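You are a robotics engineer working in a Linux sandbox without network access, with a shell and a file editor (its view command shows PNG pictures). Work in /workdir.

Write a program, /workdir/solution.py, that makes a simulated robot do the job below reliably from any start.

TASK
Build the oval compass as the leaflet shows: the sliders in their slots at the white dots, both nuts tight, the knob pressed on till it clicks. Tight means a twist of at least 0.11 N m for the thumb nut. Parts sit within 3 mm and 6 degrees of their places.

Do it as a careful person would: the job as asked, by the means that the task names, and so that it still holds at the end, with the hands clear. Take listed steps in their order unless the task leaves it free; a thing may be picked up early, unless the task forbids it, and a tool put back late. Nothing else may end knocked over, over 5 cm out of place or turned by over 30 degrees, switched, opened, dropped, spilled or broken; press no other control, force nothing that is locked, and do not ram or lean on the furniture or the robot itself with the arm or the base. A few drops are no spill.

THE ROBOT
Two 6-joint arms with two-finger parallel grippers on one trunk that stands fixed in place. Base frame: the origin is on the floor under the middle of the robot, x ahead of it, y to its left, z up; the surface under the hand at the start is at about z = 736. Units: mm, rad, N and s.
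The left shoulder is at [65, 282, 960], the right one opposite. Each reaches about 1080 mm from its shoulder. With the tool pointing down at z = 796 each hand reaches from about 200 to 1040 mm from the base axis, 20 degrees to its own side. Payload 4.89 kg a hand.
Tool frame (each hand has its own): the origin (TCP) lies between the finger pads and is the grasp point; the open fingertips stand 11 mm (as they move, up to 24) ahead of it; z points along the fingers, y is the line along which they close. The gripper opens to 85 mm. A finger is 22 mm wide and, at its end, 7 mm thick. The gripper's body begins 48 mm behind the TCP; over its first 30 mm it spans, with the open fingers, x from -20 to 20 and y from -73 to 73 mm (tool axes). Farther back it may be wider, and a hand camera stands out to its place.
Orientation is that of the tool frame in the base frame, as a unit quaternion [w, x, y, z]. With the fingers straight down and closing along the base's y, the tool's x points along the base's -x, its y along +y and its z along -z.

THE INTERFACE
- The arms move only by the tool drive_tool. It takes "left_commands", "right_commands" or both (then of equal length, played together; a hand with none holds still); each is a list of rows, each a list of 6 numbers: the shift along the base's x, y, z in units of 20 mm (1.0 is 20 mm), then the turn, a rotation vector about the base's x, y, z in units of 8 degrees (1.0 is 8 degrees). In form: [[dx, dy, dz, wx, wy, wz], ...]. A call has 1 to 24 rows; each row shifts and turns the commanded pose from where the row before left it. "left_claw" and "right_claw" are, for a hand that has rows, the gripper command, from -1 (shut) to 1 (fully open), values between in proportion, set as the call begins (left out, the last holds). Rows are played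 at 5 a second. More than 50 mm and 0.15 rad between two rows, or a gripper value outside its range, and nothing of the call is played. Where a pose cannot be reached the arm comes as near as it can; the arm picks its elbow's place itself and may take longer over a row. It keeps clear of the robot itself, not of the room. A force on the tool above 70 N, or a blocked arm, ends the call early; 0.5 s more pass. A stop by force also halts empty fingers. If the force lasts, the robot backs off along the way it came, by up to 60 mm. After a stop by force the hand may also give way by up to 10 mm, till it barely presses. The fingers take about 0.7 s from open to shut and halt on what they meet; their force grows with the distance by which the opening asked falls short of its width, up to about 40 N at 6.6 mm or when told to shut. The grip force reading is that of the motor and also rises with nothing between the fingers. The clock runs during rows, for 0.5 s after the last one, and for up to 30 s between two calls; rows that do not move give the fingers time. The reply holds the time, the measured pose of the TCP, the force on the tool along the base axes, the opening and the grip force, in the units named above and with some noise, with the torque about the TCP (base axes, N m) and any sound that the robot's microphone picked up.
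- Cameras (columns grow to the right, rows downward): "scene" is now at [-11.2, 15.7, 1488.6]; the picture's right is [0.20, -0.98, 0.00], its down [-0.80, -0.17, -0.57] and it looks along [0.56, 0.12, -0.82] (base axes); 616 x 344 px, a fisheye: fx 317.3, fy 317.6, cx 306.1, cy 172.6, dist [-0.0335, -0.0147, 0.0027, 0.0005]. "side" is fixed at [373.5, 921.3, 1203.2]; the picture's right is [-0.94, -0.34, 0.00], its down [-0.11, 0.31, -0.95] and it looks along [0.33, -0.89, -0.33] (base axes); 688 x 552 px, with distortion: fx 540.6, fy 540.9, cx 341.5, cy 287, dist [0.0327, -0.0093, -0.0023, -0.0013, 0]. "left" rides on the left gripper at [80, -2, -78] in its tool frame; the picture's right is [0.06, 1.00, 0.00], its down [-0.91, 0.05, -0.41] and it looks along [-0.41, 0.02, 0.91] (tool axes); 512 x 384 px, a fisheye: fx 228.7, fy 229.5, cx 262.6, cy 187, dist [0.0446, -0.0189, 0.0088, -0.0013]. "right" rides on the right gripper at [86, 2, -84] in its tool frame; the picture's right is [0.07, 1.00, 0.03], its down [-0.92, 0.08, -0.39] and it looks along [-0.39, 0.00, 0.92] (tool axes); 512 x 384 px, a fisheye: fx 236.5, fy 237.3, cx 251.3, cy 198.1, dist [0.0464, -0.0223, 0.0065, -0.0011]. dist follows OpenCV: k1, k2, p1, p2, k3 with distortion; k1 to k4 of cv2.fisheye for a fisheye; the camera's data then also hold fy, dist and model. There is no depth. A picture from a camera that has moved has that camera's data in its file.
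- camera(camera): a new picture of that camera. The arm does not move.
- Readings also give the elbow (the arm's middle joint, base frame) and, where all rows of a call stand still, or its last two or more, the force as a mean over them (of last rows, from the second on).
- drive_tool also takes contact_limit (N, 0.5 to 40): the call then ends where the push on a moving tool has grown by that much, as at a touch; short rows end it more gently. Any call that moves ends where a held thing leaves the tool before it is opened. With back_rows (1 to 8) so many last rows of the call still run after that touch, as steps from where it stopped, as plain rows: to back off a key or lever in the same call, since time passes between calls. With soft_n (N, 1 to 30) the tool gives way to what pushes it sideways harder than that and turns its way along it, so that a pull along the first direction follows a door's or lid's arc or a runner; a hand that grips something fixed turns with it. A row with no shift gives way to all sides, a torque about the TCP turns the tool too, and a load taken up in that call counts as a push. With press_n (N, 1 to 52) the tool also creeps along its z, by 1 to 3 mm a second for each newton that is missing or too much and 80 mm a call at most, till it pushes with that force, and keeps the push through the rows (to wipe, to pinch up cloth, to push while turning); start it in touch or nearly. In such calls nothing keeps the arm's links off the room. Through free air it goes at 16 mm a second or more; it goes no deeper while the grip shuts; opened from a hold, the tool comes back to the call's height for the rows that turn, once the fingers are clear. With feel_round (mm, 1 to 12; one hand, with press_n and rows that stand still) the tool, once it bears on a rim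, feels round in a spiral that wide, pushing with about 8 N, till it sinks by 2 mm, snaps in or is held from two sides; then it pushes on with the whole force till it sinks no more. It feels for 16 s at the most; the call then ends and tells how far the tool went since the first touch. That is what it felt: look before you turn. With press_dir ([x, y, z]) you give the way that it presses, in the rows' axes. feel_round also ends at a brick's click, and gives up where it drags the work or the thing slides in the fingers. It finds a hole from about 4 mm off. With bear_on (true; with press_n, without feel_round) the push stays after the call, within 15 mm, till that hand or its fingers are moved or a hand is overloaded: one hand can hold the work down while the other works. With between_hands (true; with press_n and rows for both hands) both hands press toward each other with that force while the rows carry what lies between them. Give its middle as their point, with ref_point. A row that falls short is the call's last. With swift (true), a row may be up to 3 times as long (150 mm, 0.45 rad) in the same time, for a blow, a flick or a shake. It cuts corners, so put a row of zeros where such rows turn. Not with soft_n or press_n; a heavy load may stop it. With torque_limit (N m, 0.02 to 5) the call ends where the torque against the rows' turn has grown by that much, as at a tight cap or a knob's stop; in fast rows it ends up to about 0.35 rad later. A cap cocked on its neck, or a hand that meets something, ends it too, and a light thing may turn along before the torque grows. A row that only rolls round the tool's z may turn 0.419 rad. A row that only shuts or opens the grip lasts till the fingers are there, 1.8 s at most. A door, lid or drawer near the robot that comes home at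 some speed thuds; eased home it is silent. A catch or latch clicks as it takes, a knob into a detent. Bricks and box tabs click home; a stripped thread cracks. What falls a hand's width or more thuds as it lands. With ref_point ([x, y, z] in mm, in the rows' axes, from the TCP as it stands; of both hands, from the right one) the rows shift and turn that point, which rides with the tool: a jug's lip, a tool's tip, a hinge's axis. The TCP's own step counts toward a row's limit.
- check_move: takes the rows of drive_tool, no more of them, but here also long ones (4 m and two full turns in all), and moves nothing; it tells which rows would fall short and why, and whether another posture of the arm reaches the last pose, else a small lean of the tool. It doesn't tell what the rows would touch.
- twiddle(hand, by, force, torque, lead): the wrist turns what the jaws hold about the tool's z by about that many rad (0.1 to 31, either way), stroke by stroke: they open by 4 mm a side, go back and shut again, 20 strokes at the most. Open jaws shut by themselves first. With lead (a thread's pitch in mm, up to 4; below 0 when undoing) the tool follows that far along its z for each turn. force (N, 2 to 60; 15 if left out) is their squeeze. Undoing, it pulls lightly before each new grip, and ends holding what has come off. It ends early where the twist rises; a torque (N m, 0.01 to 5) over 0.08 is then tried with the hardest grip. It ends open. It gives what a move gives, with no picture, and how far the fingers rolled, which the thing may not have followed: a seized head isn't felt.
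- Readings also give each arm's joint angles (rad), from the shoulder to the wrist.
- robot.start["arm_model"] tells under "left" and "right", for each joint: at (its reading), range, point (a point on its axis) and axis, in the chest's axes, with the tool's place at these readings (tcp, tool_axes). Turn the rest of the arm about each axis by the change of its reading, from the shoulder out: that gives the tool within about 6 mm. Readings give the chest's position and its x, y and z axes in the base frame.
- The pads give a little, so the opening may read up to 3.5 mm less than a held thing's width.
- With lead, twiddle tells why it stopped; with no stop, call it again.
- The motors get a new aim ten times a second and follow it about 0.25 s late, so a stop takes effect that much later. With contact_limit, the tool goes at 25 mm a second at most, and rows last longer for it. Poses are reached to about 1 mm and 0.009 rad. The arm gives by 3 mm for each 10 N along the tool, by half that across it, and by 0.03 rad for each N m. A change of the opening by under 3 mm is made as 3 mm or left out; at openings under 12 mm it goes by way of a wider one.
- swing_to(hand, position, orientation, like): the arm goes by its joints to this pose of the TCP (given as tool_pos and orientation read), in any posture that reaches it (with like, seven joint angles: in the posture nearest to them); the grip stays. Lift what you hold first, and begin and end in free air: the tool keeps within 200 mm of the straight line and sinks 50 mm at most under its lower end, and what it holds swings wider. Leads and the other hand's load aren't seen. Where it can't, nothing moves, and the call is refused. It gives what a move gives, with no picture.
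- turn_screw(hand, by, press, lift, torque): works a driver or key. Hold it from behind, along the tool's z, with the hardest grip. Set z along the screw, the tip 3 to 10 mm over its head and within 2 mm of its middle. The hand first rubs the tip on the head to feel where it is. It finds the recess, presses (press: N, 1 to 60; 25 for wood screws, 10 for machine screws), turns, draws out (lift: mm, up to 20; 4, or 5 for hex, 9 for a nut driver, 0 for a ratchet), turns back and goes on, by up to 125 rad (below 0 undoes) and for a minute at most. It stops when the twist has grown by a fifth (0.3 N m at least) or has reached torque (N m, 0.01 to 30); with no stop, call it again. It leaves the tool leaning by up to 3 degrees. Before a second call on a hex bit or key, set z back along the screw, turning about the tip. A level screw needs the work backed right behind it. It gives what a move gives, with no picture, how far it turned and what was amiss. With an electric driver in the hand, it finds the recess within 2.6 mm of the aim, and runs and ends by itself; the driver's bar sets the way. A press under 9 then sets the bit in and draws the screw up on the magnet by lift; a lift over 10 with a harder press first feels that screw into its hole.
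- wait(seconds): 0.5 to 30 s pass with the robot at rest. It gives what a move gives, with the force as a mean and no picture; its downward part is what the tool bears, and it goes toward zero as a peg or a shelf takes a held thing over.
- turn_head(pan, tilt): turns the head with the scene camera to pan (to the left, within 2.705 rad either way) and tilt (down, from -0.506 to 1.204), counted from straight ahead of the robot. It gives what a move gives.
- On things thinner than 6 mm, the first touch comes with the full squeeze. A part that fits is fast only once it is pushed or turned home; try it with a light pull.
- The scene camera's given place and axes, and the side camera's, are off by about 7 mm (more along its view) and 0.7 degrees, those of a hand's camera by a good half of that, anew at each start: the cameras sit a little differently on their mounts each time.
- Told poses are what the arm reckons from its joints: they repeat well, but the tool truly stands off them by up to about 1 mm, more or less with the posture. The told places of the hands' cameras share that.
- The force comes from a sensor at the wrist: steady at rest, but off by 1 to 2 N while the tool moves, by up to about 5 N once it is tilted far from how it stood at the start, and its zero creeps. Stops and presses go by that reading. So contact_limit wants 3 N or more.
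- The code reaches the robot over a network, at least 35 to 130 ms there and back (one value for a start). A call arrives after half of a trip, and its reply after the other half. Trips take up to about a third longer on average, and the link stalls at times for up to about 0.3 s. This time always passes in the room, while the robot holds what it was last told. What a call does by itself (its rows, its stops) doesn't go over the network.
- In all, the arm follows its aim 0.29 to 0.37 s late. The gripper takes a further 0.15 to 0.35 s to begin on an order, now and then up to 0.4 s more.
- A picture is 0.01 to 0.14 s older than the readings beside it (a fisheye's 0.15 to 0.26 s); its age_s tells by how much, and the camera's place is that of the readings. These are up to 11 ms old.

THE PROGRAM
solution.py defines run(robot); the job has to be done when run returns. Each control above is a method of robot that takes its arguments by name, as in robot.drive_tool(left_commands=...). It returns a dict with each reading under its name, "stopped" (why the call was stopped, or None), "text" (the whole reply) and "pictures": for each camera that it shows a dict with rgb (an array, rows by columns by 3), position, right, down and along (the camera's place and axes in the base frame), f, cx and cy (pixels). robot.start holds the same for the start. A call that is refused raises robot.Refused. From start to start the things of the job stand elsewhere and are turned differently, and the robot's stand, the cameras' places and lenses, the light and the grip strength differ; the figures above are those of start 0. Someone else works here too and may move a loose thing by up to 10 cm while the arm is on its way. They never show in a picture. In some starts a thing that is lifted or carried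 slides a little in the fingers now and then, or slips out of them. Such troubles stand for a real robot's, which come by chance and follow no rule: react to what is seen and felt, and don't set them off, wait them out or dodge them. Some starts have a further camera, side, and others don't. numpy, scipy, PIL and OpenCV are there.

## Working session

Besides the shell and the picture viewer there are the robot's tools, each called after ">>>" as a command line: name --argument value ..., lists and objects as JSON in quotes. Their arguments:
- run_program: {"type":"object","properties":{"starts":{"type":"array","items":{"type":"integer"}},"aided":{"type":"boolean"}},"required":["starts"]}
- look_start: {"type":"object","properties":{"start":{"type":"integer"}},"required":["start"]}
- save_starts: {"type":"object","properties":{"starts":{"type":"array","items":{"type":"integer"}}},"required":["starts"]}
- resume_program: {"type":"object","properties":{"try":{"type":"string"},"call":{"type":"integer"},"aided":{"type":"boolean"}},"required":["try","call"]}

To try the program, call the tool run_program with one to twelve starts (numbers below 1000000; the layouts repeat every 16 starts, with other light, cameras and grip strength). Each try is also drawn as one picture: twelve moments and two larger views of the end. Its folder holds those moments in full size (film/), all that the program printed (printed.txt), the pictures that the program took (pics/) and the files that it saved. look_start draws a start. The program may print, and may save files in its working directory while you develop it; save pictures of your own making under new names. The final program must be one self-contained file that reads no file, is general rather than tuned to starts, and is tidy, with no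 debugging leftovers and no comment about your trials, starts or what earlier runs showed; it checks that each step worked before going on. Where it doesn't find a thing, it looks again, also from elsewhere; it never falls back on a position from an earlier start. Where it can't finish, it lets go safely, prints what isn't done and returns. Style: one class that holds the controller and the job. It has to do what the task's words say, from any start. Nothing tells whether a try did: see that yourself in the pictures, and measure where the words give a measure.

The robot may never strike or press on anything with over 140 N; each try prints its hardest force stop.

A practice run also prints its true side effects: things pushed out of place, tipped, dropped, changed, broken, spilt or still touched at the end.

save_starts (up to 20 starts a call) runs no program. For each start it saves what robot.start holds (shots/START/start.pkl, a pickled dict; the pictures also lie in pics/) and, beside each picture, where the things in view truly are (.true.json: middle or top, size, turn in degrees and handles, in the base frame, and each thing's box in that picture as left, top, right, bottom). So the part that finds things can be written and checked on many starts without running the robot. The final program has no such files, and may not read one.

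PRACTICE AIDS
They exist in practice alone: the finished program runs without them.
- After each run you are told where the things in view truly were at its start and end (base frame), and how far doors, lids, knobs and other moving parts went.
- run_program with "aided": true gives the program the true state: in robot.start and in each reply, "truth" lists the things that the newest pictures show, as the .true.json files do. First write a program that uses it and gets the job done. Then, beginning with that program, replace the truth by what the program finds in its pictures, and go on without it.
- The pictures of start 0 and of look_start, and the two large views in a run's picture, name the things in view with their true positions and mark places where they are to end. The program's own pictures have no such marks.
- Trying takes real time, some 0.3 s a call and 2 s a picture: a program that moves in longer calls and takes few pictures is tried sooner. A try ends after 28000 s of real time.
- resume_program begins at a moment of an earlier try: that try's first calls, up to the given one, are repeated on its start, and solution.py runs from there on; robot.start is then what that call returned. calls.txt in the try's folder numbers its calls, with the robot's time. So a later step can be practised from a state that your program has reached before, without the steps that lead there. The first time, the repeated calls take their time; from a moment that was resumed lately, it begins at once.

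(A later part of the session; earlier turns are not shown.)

>>> run_program --starts '[0,1,2,4,7,8,12,13]' --aided true

```text
start 0: the program ran to its end; ended at 890 s after 388 calls; force stops 0; side effects: none; picture: runs/024_start0/film.png
truly, at the start (base frame, mm): slotted disc middle [915.0, 199.0, 744.0], turned -2.0 degrees; stud slider middle [778.0, 159.0, 751.0], turned -134.0 degrees; stud slider middle [506.0, 56.0, 751.0], turned 107.0 degrees; drawing arm middle [604.0, 100.0, 745.0], turned -100.0 degrees; collared pencil middle [904.0, 25.0, 792.0], turned -118.0 degrees; thumb nut middle [817.0, -25.0, 743.0], turned 115.0 degrees; thumb nut middle [631.0, -87.0, 743.0], turned -121.0 degrees; guide knob middle [686.0, 127.0, 745.0], turned -164.0 degrees; arm rest middle [786.0, 323.0, 744.0], turned -80.0 degrees; stem cap middle [719.0, 476.0, 762.0], turned -87.0 degrees; stem cap middle [763.0, 478.0, 762.0], turned -87.0 degrees; stem cap middle [717.0, 512.0, 762.0], turned -87.0 degrees; set case middle [726.0, -381.0, 740.0], turned -89.0 degrees; stem cap middle [761.0, 514.0, 762.0], turned -87.0 degrees; lead tube middle [853.0, 480.0, 778.0], turned -85.0 degrees; peg block middle [739.0, 513.0, 747.0], turned -87.0 degrees
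truly, at the end (base frame, mm): slotted disc middle [704.0, 46.0, 744.0], turned 59.0 degrees; stud slider middle [740.0, 24.0, 759.0], turned 148.0 degrees; stud slider middle [720.0, 75.0, 759.0], turned 56.0 degrees; drawing arm middle [711.0, 96.0, 762.0], turned 113.0 degrees; collared pencil middle [681.0, 167.0, 776.0], turned -109.0 degrees; thumb nut middle [740.0, 24.0, 768.0], turned -120.0 degrees; thumb nut middle [720.0, 75.0, 767.0], turned 12.0 degrees; guide knob middle [703.0, 113.0, 772.0], turned 27.0 degrees; stem cap middle [715.0, 548.0, 762.0], turned -87.0 degrees; stem cap middle [717.0, 512.0, 762.0], turned -87.0 degrees; stem cap middle [719.0, 476.0, 762.0], turned -87.0 degrees; set case middle [717.0, -488.0, 740.0], turned -89.0 degrees; peg block middle [739.0, 513.0, 747.0], turned -87.0 degrees; stem cap middle [759.0, 550.0, 762.0], turned -87.0 degrees; stem cap middle [761.0, 514.0, 762.0], turned -87.0 degrees; stem cap middle [763.0, 478.0, 762.0], turned -87.0 degrees
The compass is built.
views 72 real 658 cpu 23

start 1: the program ran to its end; ended at 896 s after 407 calls; force stops 0; side effects: none; picture: runs/024_start1/film.png
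truly, at the start (base frame, mm): slotted disc middle [811.0, 299.0, 745.0], turned 167.0 degrees; stud slider middle [670.0, 244.0, 751.0], turned 150.0 degrees; stud slider middle [674.0, -80.0, 751.0], turned 0.0 degrees; drawing arm middle [611.0, 103.0, 745.0], turned -84.0 degrees; collared pencil middle [931.0, 15.0, 791.0], turned -58.0 degrees; thumb nut middle [730.0, 70.0, 744.0], turned -17.0 degrees; thumb nut middle [898.0, 117.0, 744.0], turned 171.0 degrees; guide knob middle [787.0, 79.0, 746.0], turned -45.0 degrees; arm rest middle [683.0, 425.0, 745.0], turned -53.0 degrees; stem cap middle [622.0, 541.0, 763.0], turned -84.0 degrees; stem cap middle [666.0, 545.0, 763.0], turned -84.0 degrees; stem cap middle [618.0, 576.0, 763.0], turned -84.0 degrees; stem cap middle [662.0, 581.0, 763.0], turned -84.0 degrees; peg block middle [640.0, 579.0, 748.0], turned -84.0 degrees; stem cap middle [615.0, 612.0, 763.0], turned -84.0 degrees; stem cap middle [658.0, 617.0, 763.0], turned -84.0 degrees
truly, at the end (base frame, mm): slotted disc middle [630.0, 151.0, 745.0], turned 172.0 degrees; stud slider middle [600.0, 155.0, 759.0], turned 171.0 degrees; stud slider middle [635.0, 192.0, 759.0], turned 82.0 degrees; drawing arm middle [584.0, 137.0, 762.0], turned -133.0 degrees; collared pencil middle [533.0, 82.0, 776.0], turned -74.0 degrees; thumb nut middle [635.0, 192.0, 767.0], turned -176.0 degrees; thumb nut middle [600.0, 155.0, 767.0], turned -9.0 degrees; guide knob middle [571.0, 124.0, 772.0], turned 109.0 degrees; stem cap middle [622.0, 541.0, 763.0], turned -84.0 degrees; stem cap middle [618.0, 576.0, 763.0], turned -84.0 degrees; stem cap middle [615.0, 612.0, 763.0], turned -84.0 degrees; stem cap middle [666.0, 545.0, 763.0],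 turned -84.0 degrees; stem cap middle [662.0, 581.0, 763.0], turned -84.0 degrees; peg block middle [640.0, 579.0, 748.0], turned -84.0 degrees; stem cap middle [658.0, 617.0, 763.0], turned -84.0 degrees; arm rest middle [683.0, 425.0, 745.0], turned -53.0 degrees
second slider: the jaws did not close on the slider
The compass is built.
views 78 real 658 cpu 25

start 2: the program ran to its end; ended at 1172 s after 551 calls; force stops 0; side effects: none; picture: runs/024_start2/film.png
truly, at the start (base frame, mm): slotted disc middle [912.0, 114.0, 755.0], turned -94.0 degrees; stud slider middle [769.0, -45.0, 761.0], turned 61.0 degrees; stud slider middle [711.0, -157.0, 761.0], turned 137.0 degrees; drawing arm middle [662.0, 82.0, 755.0], turned -150.0 degrees; collared pencil middle [1048.0, -105.0, 802.0], turned -90.0 degrees; thumb nut middle [807.0, -86.0, 754.0], turned 167.0 degrees; thumb nut middle [902.0, -179.0, 754.0], turned -63.0 degrees; guide knob middle [788.0, 30.0, 756.0], turned 55.0 degrees; set case middle [726.0, -456.0, 751.0], turned -100.0 degrees; set case middle [740.0, -563.0, 751.0], turned -93.0 degrees; case lid middle [936.0, -458.0, 754.0], turned -90.0 degrees
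truly, at the end (base frame, mm): slotted disc middle [656.0, 75.0, 755.0], turned -94.0 degrees; stud slider middle [655.0, 44.0, 770.0], turned 85.0 degrees; stud slider middle [614.0, 77.0, 770.0], turned 177.0 degrees; drawing arm middle [673.0, 28.0, 772.0], turned -40.0 degrees; collared pencil middle [1048.0, -105.0, 802.0], turned -90.0 degrees; thumb nut middle [614.0, 77.0, 778.0], turned 149.0 degrees; thumb nut middle [655.0, 44.0, 778.0], turned -100.0 degrees; guide knob middle [687.0, 17.0, 782.0], turned 1.0 degrees; stem cap middle [750.0, 479.0, 773.0], turned -56.0 degrees; set case middle [726.0, -456.0, 751.0], turned -100.0 degrees; set case middle [740.0, -563.0, 751.0], turned -93.0 degrees; stem cap middle [770.0, 449.0, 773.0], turned -56.0 degrees; stem cap middle [787.0, 503.0, 773.0], turned -56.0 degrees; stem cap middle [790.0, 419.0, 773.0], turned -56.0 degrees; peg block middle [788.0, 461.0, 758.0], turned -56.0 degrees; stem cap middle [807.0, 473.0, 773.0], turned -56.0 degrees
pencil: no hand can take the pencil as it lies
pencil: no hand can take the pencil as it lies
pencil: no hand can take the pencil as it lies
pencil: no hand can take the pencil as it lies
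pencil: no hand can take the pencil as it lies
pencil: no hand can take the pencil as it lies
pencil: no hand can take the pencil as it lies
Not done: pencil
views 129 real 813 cpu 43

start 4: the program ran to its end; ended at 1282 s after 579 calls; force stops 0; side effects: none; picture: runs/024_start4/film.png
truly, at the start (base frame, mm): slotted disc middle [929.0, 183.0, 746.0], turned -69.0 degrees; stud slider middle [893.0, 20.0, 752.0], turned 40.0 degrees; stud slider middle [849.0, -106.0, 752.0], turned 139.0 degrees; drawing arm middle [738.0, 336.0, 753.0], turned -74.0 degrees; collared pencil middle [1024.0, -67.0, 787.0], turned -5.0 degrees; thumb nut middle [797.0, 109.0, 745.0], turned -39.0 degrees; thumb nut middle [827.0, 16.0, 745.0], turned -56.0 degrees; guide knob middle [886.0, -51.0, 747.0], turned 83.0 degrees; arm rest middle [793.0, 417.0, 747.0], turned -62.0 degrees; set case middle [807.0, -383.0, 743.0], turned -90.0 degrees; set case middle [808.0, -470.0, 743.0], turned -90.0 degrees; stem cap middle [830.0, 595.0, 765.0], turned -31.0 degrees; lead tube middle [958.0, 496.0, 777.0], turned -149.0 degrees; stem cap middle [799.0, 613.0, 765.0], turned -31.0 degrees; lead tube middle [936.0, 532.0, 777.0], turned -149.0 degrees; stem cap middle [768.0, 631.0, 765.0], turned -31.0 degrees
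truly, at the end (base frame, mm): slotted disc middle [684.0, 99.0, 746.0], turned -67.0 degrees; stud slider middle [695.0, 73.0, 759.0], turned -69.0 degrees; stud slider middle [649.0, 84.0, 759.0], turned -157.0 degrees; drawing arm middle [715.0, 69.0, 761.0], turned -13.0 degrees; collared pencil middle [1024.0, -67.0, 787.0], turned -5.0 degrees; thumb nut middle [649.0, 84.0, 766.0], turned -130.0 degrees; thumb nut middle [695.0, 73.0, 766.0], turned -140.0 degrees; guide knob middle [731.0, 66.0, 770.0], turned 94.0 degrees; stem cap middle [768.0, 631.0, 765.0], turned -31.0 degrees; stem cap middle [799.0, 613.0, 765.0], turned -31.0 degrees; stem cap middle [791.0, 669.0, 765.0], turned -31.0 degrees; set case middle [808.0, -470.0, 743.0], turned -90.0 degrees; arm rest middle [793.0, 417.0, 747.0], turned -62.0 degrees
knob: the jaws did not close on the knob
pencil: no hand can take the pencil as it lies
pencil: no hand can take the pencil as it lies
pencil: no hand can take the pencil as it lies
pencil: no hand can take the pencil as it lies
pencil: no hand can take the pencil as it lies
pencil: no hand can take the pencil as it lies
pencil: no hand can take the pencil as it lies
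Not done: pencil
views 140 real 840 cpu 47

start 7: the program ran to its end; ended at 926 s after 424 calls; force stops 0; side effects: none; picture: runs/024_start7/film.png
truly, at the start (base frame, mm): slotted disc middle [881.0, -47.0, 748.0], turned 151.0 degrees; stud slider middle [840.0, -321.0, 755.0], turned -75.0 degrees; stud slider middle [661.0, -180.0, 755.0], turned -137.0 degrees; drawing arm middle [771.0, 12.0, 758.0], turned 152.0 degrees; collared pencil middle [949.0, -315.0, 794.0], turned -83.0 degrees; thumb nut middle [836.0, -230.0, 747.0], turned -112.0 degrees; thumb nut middle [1005.0, -148.0, 747.0], turned 57.0 degrees; guide knob middle [888.0, -315.0, 749.0], turned -86.0 degrees
truly, at the end (base frame, mm): slotted disc middle [729.0, -21.0, 748.0], turned 157.0 degrees; stud slider middle [745.0, 18.0, 763.0], turned 67.0 degrees; stud slider middle [701.0, -8.0, 763.0], turned 155.0 degrees; drawing arm middle [681.0, -20.0, 765.0], turned -150.0 degrees; collared pencil middle [616.0, -57.0, 779.0], turned -43.0 degrees; thumb nut middle [745.0, 18.0, 771.0], turned 63.0 degrees; thumb nut middle [701.0, -8.0, 771.0], turned -152.0 degrees; guide knob middle [665.0, -29.0, 775.0], turned -24.0 degrees; set case middle [754.0, -603.0, 745.0], turned -89.0 degrees; set case middle [725.0, -702.0, 745.0], turned -81.0 degrees
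arm: the arm does not sit in the fingers as it was taken
The compass is built.
views 82 real 661 cpu 26

start 8: the program ran to its end; ended at 903 s after 414 calls; force stops 0; side effects: none; picture: runs/024_start8/film.png
truly, at the start (base frame, mm): slotted disc middle [846.0, 107.0, 743.0], turned -137.0 degrees; stud slider middle [869.0, -54.0, 750.0], turned 35.0 degrees; stud slider middle [699.0, -215.0, 750.0], turned 33.0 degrees; drawing arm middle [750.0, 104.0, 747.0], turned -77.0 degrees; collared pencil middle [928.0, -157.0, 790.0], turned -78.0 degrees; thumb nut middle [772.0, -56.0, 742.0], turned 144.0 degrees; thumb nut middle [802.0, -182.0, 742.0], turned -51.0 degrees; guide knob middle [588.0, 65.0, 744.0], turned 87.0 degrees; set case middle [650.0, -448.0, 740.0], turned -84.0 degrees; arm rest middle [813.0, 322.0, 743.0], turned -76.0 degrees; stem cap middle [724.0, 450.0, 762.0], turned -131.0 degrees; stem cap middle [691.0, 479.0, 762.0], turned -131.0 degrees; stem cap middle [748.0, 477.0, 762.0], turned -131.0 degrees; set case middle [662.0, -549.0, 740.0], turned -95.0 degrees; stem cap middle [714.0, 506.0, 762.0], turned -131.0 degrees; peg block middle [731.0, 492.0, 747.0], turned -131.0 degrees
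truly, at the end (base frame, mm): slotted disc middle [705.0, 49.0, 743.0], turned -138.0 degrees; stud slider middle [683.0, 29.0, 758.0], turned 41.0 degrees; stud slider middle [677.0, 81.0, 758.0], turned -49.0 degrees; drawing arm middle [686.0, 5.0, 761.0], turned -83.0 degrees; collared pencil middle [694.0, -71.0, 775.0], turned -60.0 degrees; thumb nut middle [677.0, 81.0, 766.0], turned 135.0 degrees; thumb nut middle [683.0, 29.0, 766.0], turned -42.0 degrees; guide knob middle [688.0, -13.0, 770.0], turned 132.0 degrees; set case middle [662.0, -549.0, 740.0], turned -95.0 degrees; set case middle [650.0, -448.0, 740.0], turned -84.0 degrees; stem cap middle [691.0, 479.0, 762.0], turned -131.0 degrees; stem cap middle [714.0, 506.0, 762.0], turned -131.0 degrees; stem cap middle [738.0, 533.0, 762.0], turned -131.0 degrees; stem cap middle [724.0, 450.0, 762.0], turned -131.0 degrees; peg block middle [731.0, 492.0, 747.0], turned -131.0 degrees; stem cap middle [748.0, 477.0, 762.0], turned -131.0 degrees
arm: the arm left the fingers
The compass is built.
views 80 real 669 cpu 25

start 12: the program ran to its end; ended at 1022 s after 470 calls; force stops 0; side effects: none; picture: runs/024_start12/film.png
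truly, at the start (base frame, mm): slotted disc middle [891.0, 87.0, 740.0], turned -39.0 degrees; stud slider middle [674.0, 38.0, 746.0], turned -86.0 degrees; stud slider middle [789.0, -214.0, 746.0], turned -49.0 degrees; drawing arm middle [830.0, 21.0, 752.0], turned -117.0 degrees; collared pencil middle [874.0, -156.0, 786.0], turned -89.0 degrees; thumb nut middle [634.0, -53.0, 739.0], turned -54.0 degrees; thumb nut middle [867.0, -262.0, 739.0], turned 83.0 degrees; guide knob middle [687.0, -54.0, 741.0], turned 55.0 degrees; stem cap middle [662.0, 398.0, 758.0], turned -46.0 degrees; arm rest middle [775.0, 314.0, 740.0], turned -98.0 degrees; set case middle [710.0, -479.0, 736.0], turned -85.0 degrees; stem cap middle [637.0, 424.0, 758.0], turned -46.0 degrees; stem cap middle [694.0, 429.0, 758.0], turned -46.0 degrees; stem cap middle [612.0, 450.0, 758.0], turned -46.0 degrees; peg block middle [653.0, 439.0, 743.0], turned -46.0 degrees; stem cap middle [669.0, 455.0, 758.0], turned -46.0 degrees
truly, at the end (base frame, mm): slotted disc middle [655.0, 70.0, 740.0], turned -35.0 degrees; stud slider middle [681.0, 51.0, 754.0], turned -37.0 degrees; stud slider middle [630.0, 35.0, 755.0], turned 55.0 degrees; drawing arm middle [703.0, 59.0, 757.0], turned 18.0 degrees; collared pencil middle [774.0, 82.0, 771.0], turned -60.0 degrees; thumb nut middle [630.0, 35.0, 763.0], turned 167.0 degrees; thumb nut middle [681.0, 51.0, 762.0], turned -62.0 degrees; guide knob middle [720.0, 65.0, 767.0], turned -7.0 degrees; stem cap middle [612.0, 450.0, 758.0], turned -46.0 degrees; stem cap middle [644.0, 481.0, 758.0], turned -46.0 degrees; stem cap middle [637.0, 424.0, 758.0], turned -46.0 degrees; stem cap middle [669.0, 455.0, 758.0], turned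 -46.0 degrees; peg block middle [653.0, 439.0, 743.0], turned -46.0 degrees; stem cap middle [662.0, 398.0, 758.0], turned -46.0 degrees; stem cap middle [694.0, 429.0, 758.0], turned -46.0 degrees; set case middle [710.0, -479.0, 736.0], turned -85.0 degrees
arm: the arm left the fingers
The compass is built.
views 94 real 728 cpu 33

start 13: the program ran to its end; ended at 952 s after 423 calls; force stops 0; side effects: none; picture: runs/024_start13/film.png
truly, at the start (base frame, mm): slotted disc middle [761.0, 190.0, 753.0], turned -39.0 degrees; stud slider middle [601.0, 20.0, 760.0], turned -4.0 degrees; stud slider middle [761.0, -81.0, 760.0], turned -89.0 degrees; drawing arm middle [847.0, 231.0, 765.0], turned -2.0 degrees; collared pencil middle [881.0, -13.0, 800.0], turned -83.0 degrees; thumb nut middle [953.0, 150.0, 752.0], turned -89.0 degrees; thumb nut middle [800.0, -133.0, 752.0], turned -13.0 degrees; guide knob middle [782.0, 33.0, 754.0], turned -4.0 degrees; set case middle [811.0, -345.0, 750.0], turned -91.0 degrees; stem cap middle [716.0, 512.0, 772.0], turned -61.0 degrees; stem cap middle [699.0, 544.0, 772.0], turned -61.0 degrees; stem cap middle [755.0, 534.0, 772.0], turned -61.0 degrees; pencil holder middle [881.0, -13.0, 763.0], turned -83.0 degrees; stem cap middle [682.0, 576.0, 772.0], turned -61.0 degrees; stem cap middle [737.0, 565.0, 772.0], turned -61.0 degrees; peg block middle [718.0, 555.0, 757.0], turned -61.0 degrees
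truly, at the end (base frame, mm): slotted disc middle [650.0, 124.0, 753.0], turned -64.0 degrees; stud slider middle [664.0, 95.0, 768.0], turned 114.0 degrees; stud slider middle [612.0, 105.0, 768.0], turned -153.0 degrees; drawing arm middle [686.0, 91.0, 770.0], turned -10.0 degrees; collared pencil middle [760.0, 78.0, 784.0], turned -81.0 degrees; thumb nut middle [664.0, 95.0, 776.0], turned 13.0 degrees; thumb nut middle [612.0, 105.0, 776.0], turned 132.0 degrees; guide knob middle [704.0, 88.0, 780.0], turned 38.0 degrees; peg block middle [718.0, 555.0, 757.0], turned -61.0 degrees; set case middle [792.0, -454.0, 750.0], turned -82.0 degrees
arm: the arm left the fingers
knob: the jaws did not close on the knob
The compass is built.
views 82 real 691 cpu 25
```

```bash
cd /workdir; ls; wc -l src/*; cat mk.sh; cat src/a_geometry.py
```

```text
exp_head.py
lib0.py
mk.sh
pics
runs
shots
solution.py
src
start0
tmp
  306 src/a_geometry.py
  219 src/b_vision.py
  244 src/c_search.py
  917 src/d_job.py
   68 src/z_debug.py
 1754 total
#!/bin/bash
cd /workdir
if [ "$1" = final ]; then cat src/[a-y]_*.py > solution.py; else cat src/[a-z]_*.py > solution.py; fi
python -c "import ast;ast.parse(open('/workdir/solution.py').read())" && python -c "import runpy;runpy.run_path('/workdir/solution.py')" && wc -l solution.py
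"""Builds the oval compass: disc, two sliders, drawing arm, two nuts, knob and pencil.

Lengths are in mm and poses are 4 x 4 matrices. The parts' shapes are given for a kit of
scale 1; the scale of the kit at hand is measured on the disc's white dots.
"""
import itertools
from operator import itemgetter
from types import SimpleNamespace

import cv2
import numpy as np
from numpy.linalg import inv
from scipy import ndimage
from scipy.optimize import least_squares
from scipy.spatial import cKDTree
from scipy.spatial.transform import Rotation

HANDS = ("left", "right")
SIDE = {"left": 1.0, "right": -1.0}
X, Y, Z = np.eye(3)
DOWN = np.diag([-1.0, 1.0, -1.0, 1.0])
first = itemgetter(0)


# ---------------------------------------------------------------- geometry

def shift(*offset):
    pose = np.eye(4)
    pose[:3, 3] = np.hstack(offset)
    return pose


def spin(rotation_vector):
    pose = np.eye(4)
    pose[:3, :3] = cv2.Rodrigues(np.asarray(rotation_vector, float))[0]
    return pose


def turn(axis, degrees):
    return spin(axis * np.radians(degrees))


def raised(pose, height):
    return shift(0, 0, height) @ pose


def resized(pose, scale):
    return shift(pose[:3, 3] * (scale - 1)) @ pose


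def carry(pose, points):
    return np.asarray(points, float) @ pose[:3, :3].T + pose[:3, 3]


def carry_each(poses, points):
    return np.asarray(points, float) @ poses[:, :3, :3].transpose(0, 2, 1) + poses[:, None, :3, 3]


def length(vectors):
    return np.linalg.norm(vectors, axis=-1)


def unit(vectors):
    return vectors / (length(vectors)[..., None] + 1e-12)


def wrap(degrees, period=360.0):
    return (degrees + period / 2) % period - period / 2


def heading(vector):
    return np.degrees(np.arctan2(vector[1], vector[0]))


def angle_between(u, v):
    return np.degrees(np.arccos(np.clip(np.sum(unit(u) * unit(v), axis=-1), -1, 1)))


def level(pose):
    """The pose with its place and heading kept and its lean taken out."""
    return shift(pose[:3, 3]) @ turn(Z, heading(pose[:3, 0]))


def twists(step):
    return np.array([turn(Z, angle) for angle in range(0, 360, step)])


def passing_distance(points, start, ends):
    """How near, seen from above, each line from the start to one of the ends comes to the points."""
    lines, offsets = (ends - start)[..., None, :2], (points - start[..., None, :])[..., :2]
    shares = np.clip(np.sum(offsets * lines, -1) / (np.sum(lines ** 2, -1) + 1e-9), 0, 1)
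    return length(offsets - shares[..., None] * lines).min(-1)


def circle(radius, z, x=0.0, count=32):
    angles = np.arange(count) * 2 * np.pi / count
    return np.c_[x + radius * np.cos(angles), radius * np.sin(angles), np.full(count, z)]


def turned(*profile, x=0.0):
    """A convex body of revolution, from (radius, height) pairs."""
    return np.vstack([circle(radius, z, x) for radius, z in profile])


def block(quarter, low, high):
    """A convex prism, from the corners of one quarter of its outline."""
    return np.array([(sx * x, sy * y, z) for x, y in quarter
                     for sx in (-1, 1) for sy in (-1, 1) for z in (low, high)], float)


# ---------------------------------------------------------------- the kit

DISC_RADIUS, PLATFORM_RADIUS, SLOT_FLOOR, DISC_TOP, SLOT_ENTRY = 78.0, 55.5, 8.0, 16.0, 71.5
DOTS = np.array([(-14, -40, DISC_TOP), (14, -40, DISC_TOP),
                 (30, -14, DISC_TOP), (30, 14, DISC_TOP)])
NECK_TOP, STUD_TOP, ARM_TOP, PIN_TOP = 8.5, 28.5, 6.0, 17.0
NUT_TOP, KNOB_TOP, COLLAR_FOOT, PENCIL_IN_HOLDER = 14.0, 24.0, 21.0, 14.5
STUD_WIDTH, NUT_WIDTH, KNOB_WIDTH = 6.0, 24.6, 18.0
STUD_HOLES, PIN, PENCIL_HOLE = (-72.5, -22.5), 17.5, 72.5
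THREAD_LENGTH, THREAD_PITCH = 6.0, 1.0

# Places on the disc. A slider's x points out of its slot.
SLIDER_SEATS = (shift(0, -40, SLOT_FLOOR) @ turn(Z, -90), shift(30, 0, SLOT_FLOOR))


def swung(degrees):
    """The arm's pose on the disc when it is swung by this much from where the leaflet has it."""
    bearing = heading((30, 40)) - degrees
    return (shift(0, -50 * np.sin(np.radians(bearing)), SLOT_FLOOR + NECK_TOP) @ turn(Z, bearing)
            @ shift(-STUD_HOLES[0], 0, 0))


ARM_SEAT = swung(0)

# Each part is a union of convex bodies; its origin is the middle of its underside.
BODIES = {
    "disc": [np.vstack([circle(DISC_RADIUS, z, count=96) for z in (2, SLOT_FLOOR)]),
             turned((PLATFORM_RADIUS, SLOT_FLOOR), (PLATFORM_RADIUS, DISC_TOP))],
    "slider": [block([(14, 6), (10, 8)], 0, 4.2), block([(14, 2.6), (10, 4.6)], 4.2, NECK_TOP),
               turned((3, NECK_TOP), (3, 27), (1.9, STUD_TOP))],
    "arm": [block([(84.5, 11)], 0, ARM_TOP), turned((3, ARM_TOP), (3, 15.5), (1.8, PIN_TOP), x=PIN)],
    "nut": [turned((7, 0), (7, 4.5)), turned((12.45, 4.5), (12.45, NUT_TOP))],
    "knob": [turned((9, 0), (9, 21), (5.5, KNOB_TOP))],
    "pencil": [turned((3.5, 33), (3.5, 76)), turned((7.6, COLLAR_FOOT), (7.6, 33)),
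               turned((0.3, 0), (3.5, 12), (3.5, COLLAR_FOOT))],
}
# How many of its bodies make a part's outline, and the least and most area that its colour covers.
OUTLINED = {"disc": 1, "slider": 3, "arm": 2, "nut": 2, "knob": 1, "pencil": 2}
AREA = {"slider": (140, 800), "arm": (1200, 6000), "nut": (170, 900), "knob": (140, 750),
        "pencil": (60, 1100)}
# The kind that a part is most easily taken for, and how much brighter than the table it looks.
RIVAL = {"slider": "nut", "nut": "slider"}
SHINE = {"slider": (0.3, 9), "nut": (-9, 0.1)}
# Rims of the holes that show dark.
HOLES = {
    "arm": [circle(3.4, ARM_TOP, x) for x in STUD_HOLES] + [circle(3.9, ARM_TOP, PENCIL_HOLE)],
    "nut": [circle(3.2, NUT_TOP)],
}
# The ways in which a part can rest, the upright one first.
RESTS = {
    "disc": [np.eye(4)],
    "slider": [np.eye(4), shift(0, 0, 8.7) @ turn(X, 102), shift(0, 0, 14) @ turn(Y, 90)],
    "arm": [np.eye(4)],
    "nut": [np.eye(4), shift(0, 0, 12.4) @ turn(Y, 90), shift(0, 0, NUT_TOP) @ turn(Y, 180)],
    "knob": [np.eye(4), shift(0, 0, 9) @ turn(Y, 90), shift(0, 0, KNOB_TOP) @ turn(Y, 180)],
    "pencil": [shift(0, 0, PENCIL_IN_HOLDER), shift(0, 0, 10) @ turn(Y, 94)],
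}
# The turn about its own z after which a part counts as the same.
SYMMETRY = {"disc": 360, "slider": 180, "arm": 360, "nut": 15, "knob": 15, "pencil": 15}


def shape(kind, scale):
    """The bodies that make a part's outline."""
    return [body * scale for body in BODIES[kind][:OUTLINED[kind]]]


def coloured(kind, scale):
    """The bodies that have the colour by which a part is told."""
    return [turned((4.2, 33), (4.2, 76)) * scale] if kind == "pencil" else shape(kind, scale)


def middle_of(kind):
    corners = np.vstack(coloured(kind, 1))
    return (corners.min(0) + corners.max(0)) / 2


def hold(point, angles, width, depth, floor=-np.inf, cost=0.0, play=12.0):
    """Ways to hold a part: the jaws open by `play` more than its `width` and close on `point`,
    with their tips up to `depth` beyond it and no lower on the part than `floor`."""
    return [SimpleNamespace(point=np.array(point, float), angle=angle, width=width, depth=depth,
                            floor=floor, cost=cost, play=play) for angle in angles]


HOLDS = {
    "disc": sum((hold(carry(turn(Z, angle), (0, 31.5, DISC_TOP)), (angle, angle + 180), 50.5, 5.5,
                      floor=9.5, play=5.5) for angle in (0, 90, 180, 270)), []),
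    "slider": (hold((0, 0, 19), (0, 180), STUD_WIDTH, 7.5, floor=5.5)
               + hold((0, 0, 19), (90, 270), STUD_WIDTH, 7.5, floor=9, cost=12)),
    "arm": sum((hold((x, 0, ARM_TOP), (0, 180), 22, 5, floor=1, cost=abs(x + 10) / 8)
                for x in range(-70, 71, 15)), []),
    "nut": hold((0, 0, 9), (0, 180), NUT_WIDTH, 4),
    "knob": hold((0, 0, 14), (0, 180), KNOB_WIDTH, 6),
    "pencil": hold((0, 0, 45), (0, 180), 7, 9, floor=34),
}


# ---------------------------------------------------------------- the robot's build

TABLE_GUESS = 738.0
LEFT_SHOULDER = np.array([60.0, 420.0, 960.0 - TABLE_GUESS])
HAND_LENGTH, WRIST_OFFSET, WRIST_LINK, ARM_REACH, ROLL_REACH = 242.0, 134.0, 100.0, 797.0, 2.85
STIFFNESS = 2.8  # N for each mm that the arm gives along the tool


def tip_length(gap):
    """How far the fingertips stand ahead of the TCP at this opening."""
    return float(np.interp(gap, (0, 12, 25, 40, 60, 85), (24.2, 24.5, 24.0, 22.6, 18.9, 11.2)))


def gripper_bodies(gap):
    """Fingers, linkages and palm as convex bodies in the tool frame."""
    inner, tip = gap / 2, tip_length(gap)
    finger = [(11, inner, tip), (11, inner + 7.5, tip), (11, inner + 14, tip - 8),
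              (11, inner, tip - 38), (12, inner + 18, tip - 38)]
    linkage = [(14, inner, tip - 38), (14, inner + 22, tip - 38), (14, inner + 42, tip - 50),
               (20, inner, tip - 50), (20, min(inner + 55, 75), -55), (20, 0, -55)]
    bodies = [np.array([(sx * x, sy * y, z) for x, y, z in body for sx in (-1, 0, 1)], float)
              for body in (finger, linkage) for sy in (-1, 1)]
    return bodies + [np.vstack([block([(20, 45)], -78, -48), block([(30, 60)], -80, -70)])]


def hand_points(gap):
    """Points that span the gripper, its camera and the wrist, in the tool frame."""
    camera = [(x, y, z) for x in (65, 87, 108) for y in (-22, 0, 22) for z in (-68, -108)]
    wrist = [circle(radius, z, count=10) for radius, z in ((42, -85), (45, -150), (60, -242))]
    return np.vstack(gripper_bodies(gap) + wrist + [camera])


def clears_table(poses):
    """Whether at all these tool poses everything behind the fingers stays off the table."""
    points = hand_points(30)
    return carry_each(poses, points[points[:, 2] < 0])[..., 2].min() > 8


def wrist_axes(hand, places, aheads):
    """For tools at these places that point these ways: the tool's x and y at zero roll, the end
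    of the forearm as seen from the shoulder, and the normal of the plane that the arm bends in."""
    wrist = places - HAND_LENGTH * aheads - LEFT_SHOULDER * (1, SIDE[hand], 1)
    offset = np.arcsin(WRIST_OFFSET / np.maximum(length(wrist[..., :2]), WRIST_OFFSET))
    bearing = np.arctan2(wrist[..., 1], wrist[..., 0]) + SIDE[hand] * offset
    normal = np.stack([-np.sin(bearing), np.cos(bearing), 0 * bearing], -1)
    x = unit(np.cross(normal, aheads))
    return x, np.cross(aheads, x), wrist + WRIST_LINK * x + SIDE[hand] * WRIST_OFFSET * normal, normal


def roll_of(hand, poses):
    x, y, _, _ = wrist_axes(hand, poses[..., :3, 3], poses[..., :3, 2])
    return np.arctan2(np.sum(poses[..., :3, 0] * y, -1), np.sum(poses[..., :3, 0] * x, -1))


def in_reach(hand, poses, headroom=40.0):
    """Whether the arm takes these tool poses with ease and with its wrist well over the table."""
    aheads = poses[..., :3, 2]
    _, _, forearm, normal = wrist_axes(hand, poses[..., :3, 3], aheads)
    return ((length(forearm + headroom * Z) < ARM_REACH) & (length(forearm[..., :2]) > 280)
            & (forearm[..., 2] + LEFT_SHOULDER[2] > 140) & (np.abs(roll_of(hand, poses)) < ROLL_REACH)
            & (np.abs(np.sum(aheads * normal, -1)) < 0.8) & (aheads[..., 2] < -0.3))


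def reaches_down(hand, places):
    """Whether the hand can work at these places with its fingers straight down."""
    poses = np.tile(DOWN, np.shape(places)[:-1] + (1, 1))
    poses[..., :3, 3] = places * (X + Y) + 60 * Z
    return in_reach(hand, poses)


def way(hand, start, end, count):
    """Poses on a straight way between two, on which the wrist's roll stays within its range."""
    shares = np.linspace(0, 1, count + 1)[:, None]
    places, aheads = (start[:3, i] + shares * (end[:3, i] - start[:3, i]) for i in (3, 2))
    rolls = roll_of(hand, start) * (1 - shares) + roll_of(hand, end) * shares
    x, y, _, _ = wrist_axes(hand, places, unit(aheads))
    x = x * np.cos(rolls) + y * np.sin(rolls)
    poses = np.tile(np.eye(4), (count + 1, 1, 1))
    poses[:, :3] = np.stack([x, np.cross(unit(aheads), x), unit(aheads), places], -1)
    return poses


def rows_between(hand, start, end, step):
    """The rows of drive_tool that lead from one pose to another, `step` mm at most in each."""
    count = max(1, int(np.ceil(length(end[:3, 3] - start[:3, 3]) / step)))
    while True:
        poses = way(hand, start, end, count)
        turns = Rotation.from_matrix(poses[1:, :3, :3] @ poses[:-1, :3, :3].transpose(0, 2, 1))
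        if turns.magnitude().max() < 0.145:
            shifts = np.diff(poses[:, :3, 3], axis=0)
            return np.c_[shifts / 20, turns.as_rotvec(degrees=True) / 8].tolist()
        count += 1


def rolling(angle):
    """The rows that roll an upright tool about its own z by this angle, in rad."""
    count = max(1, int(np.ceil(abs(angle) / 0.4)))
    return [[0, 0, 0, 0, 0, -np.degrees(angle / count) / 8]] * count
```

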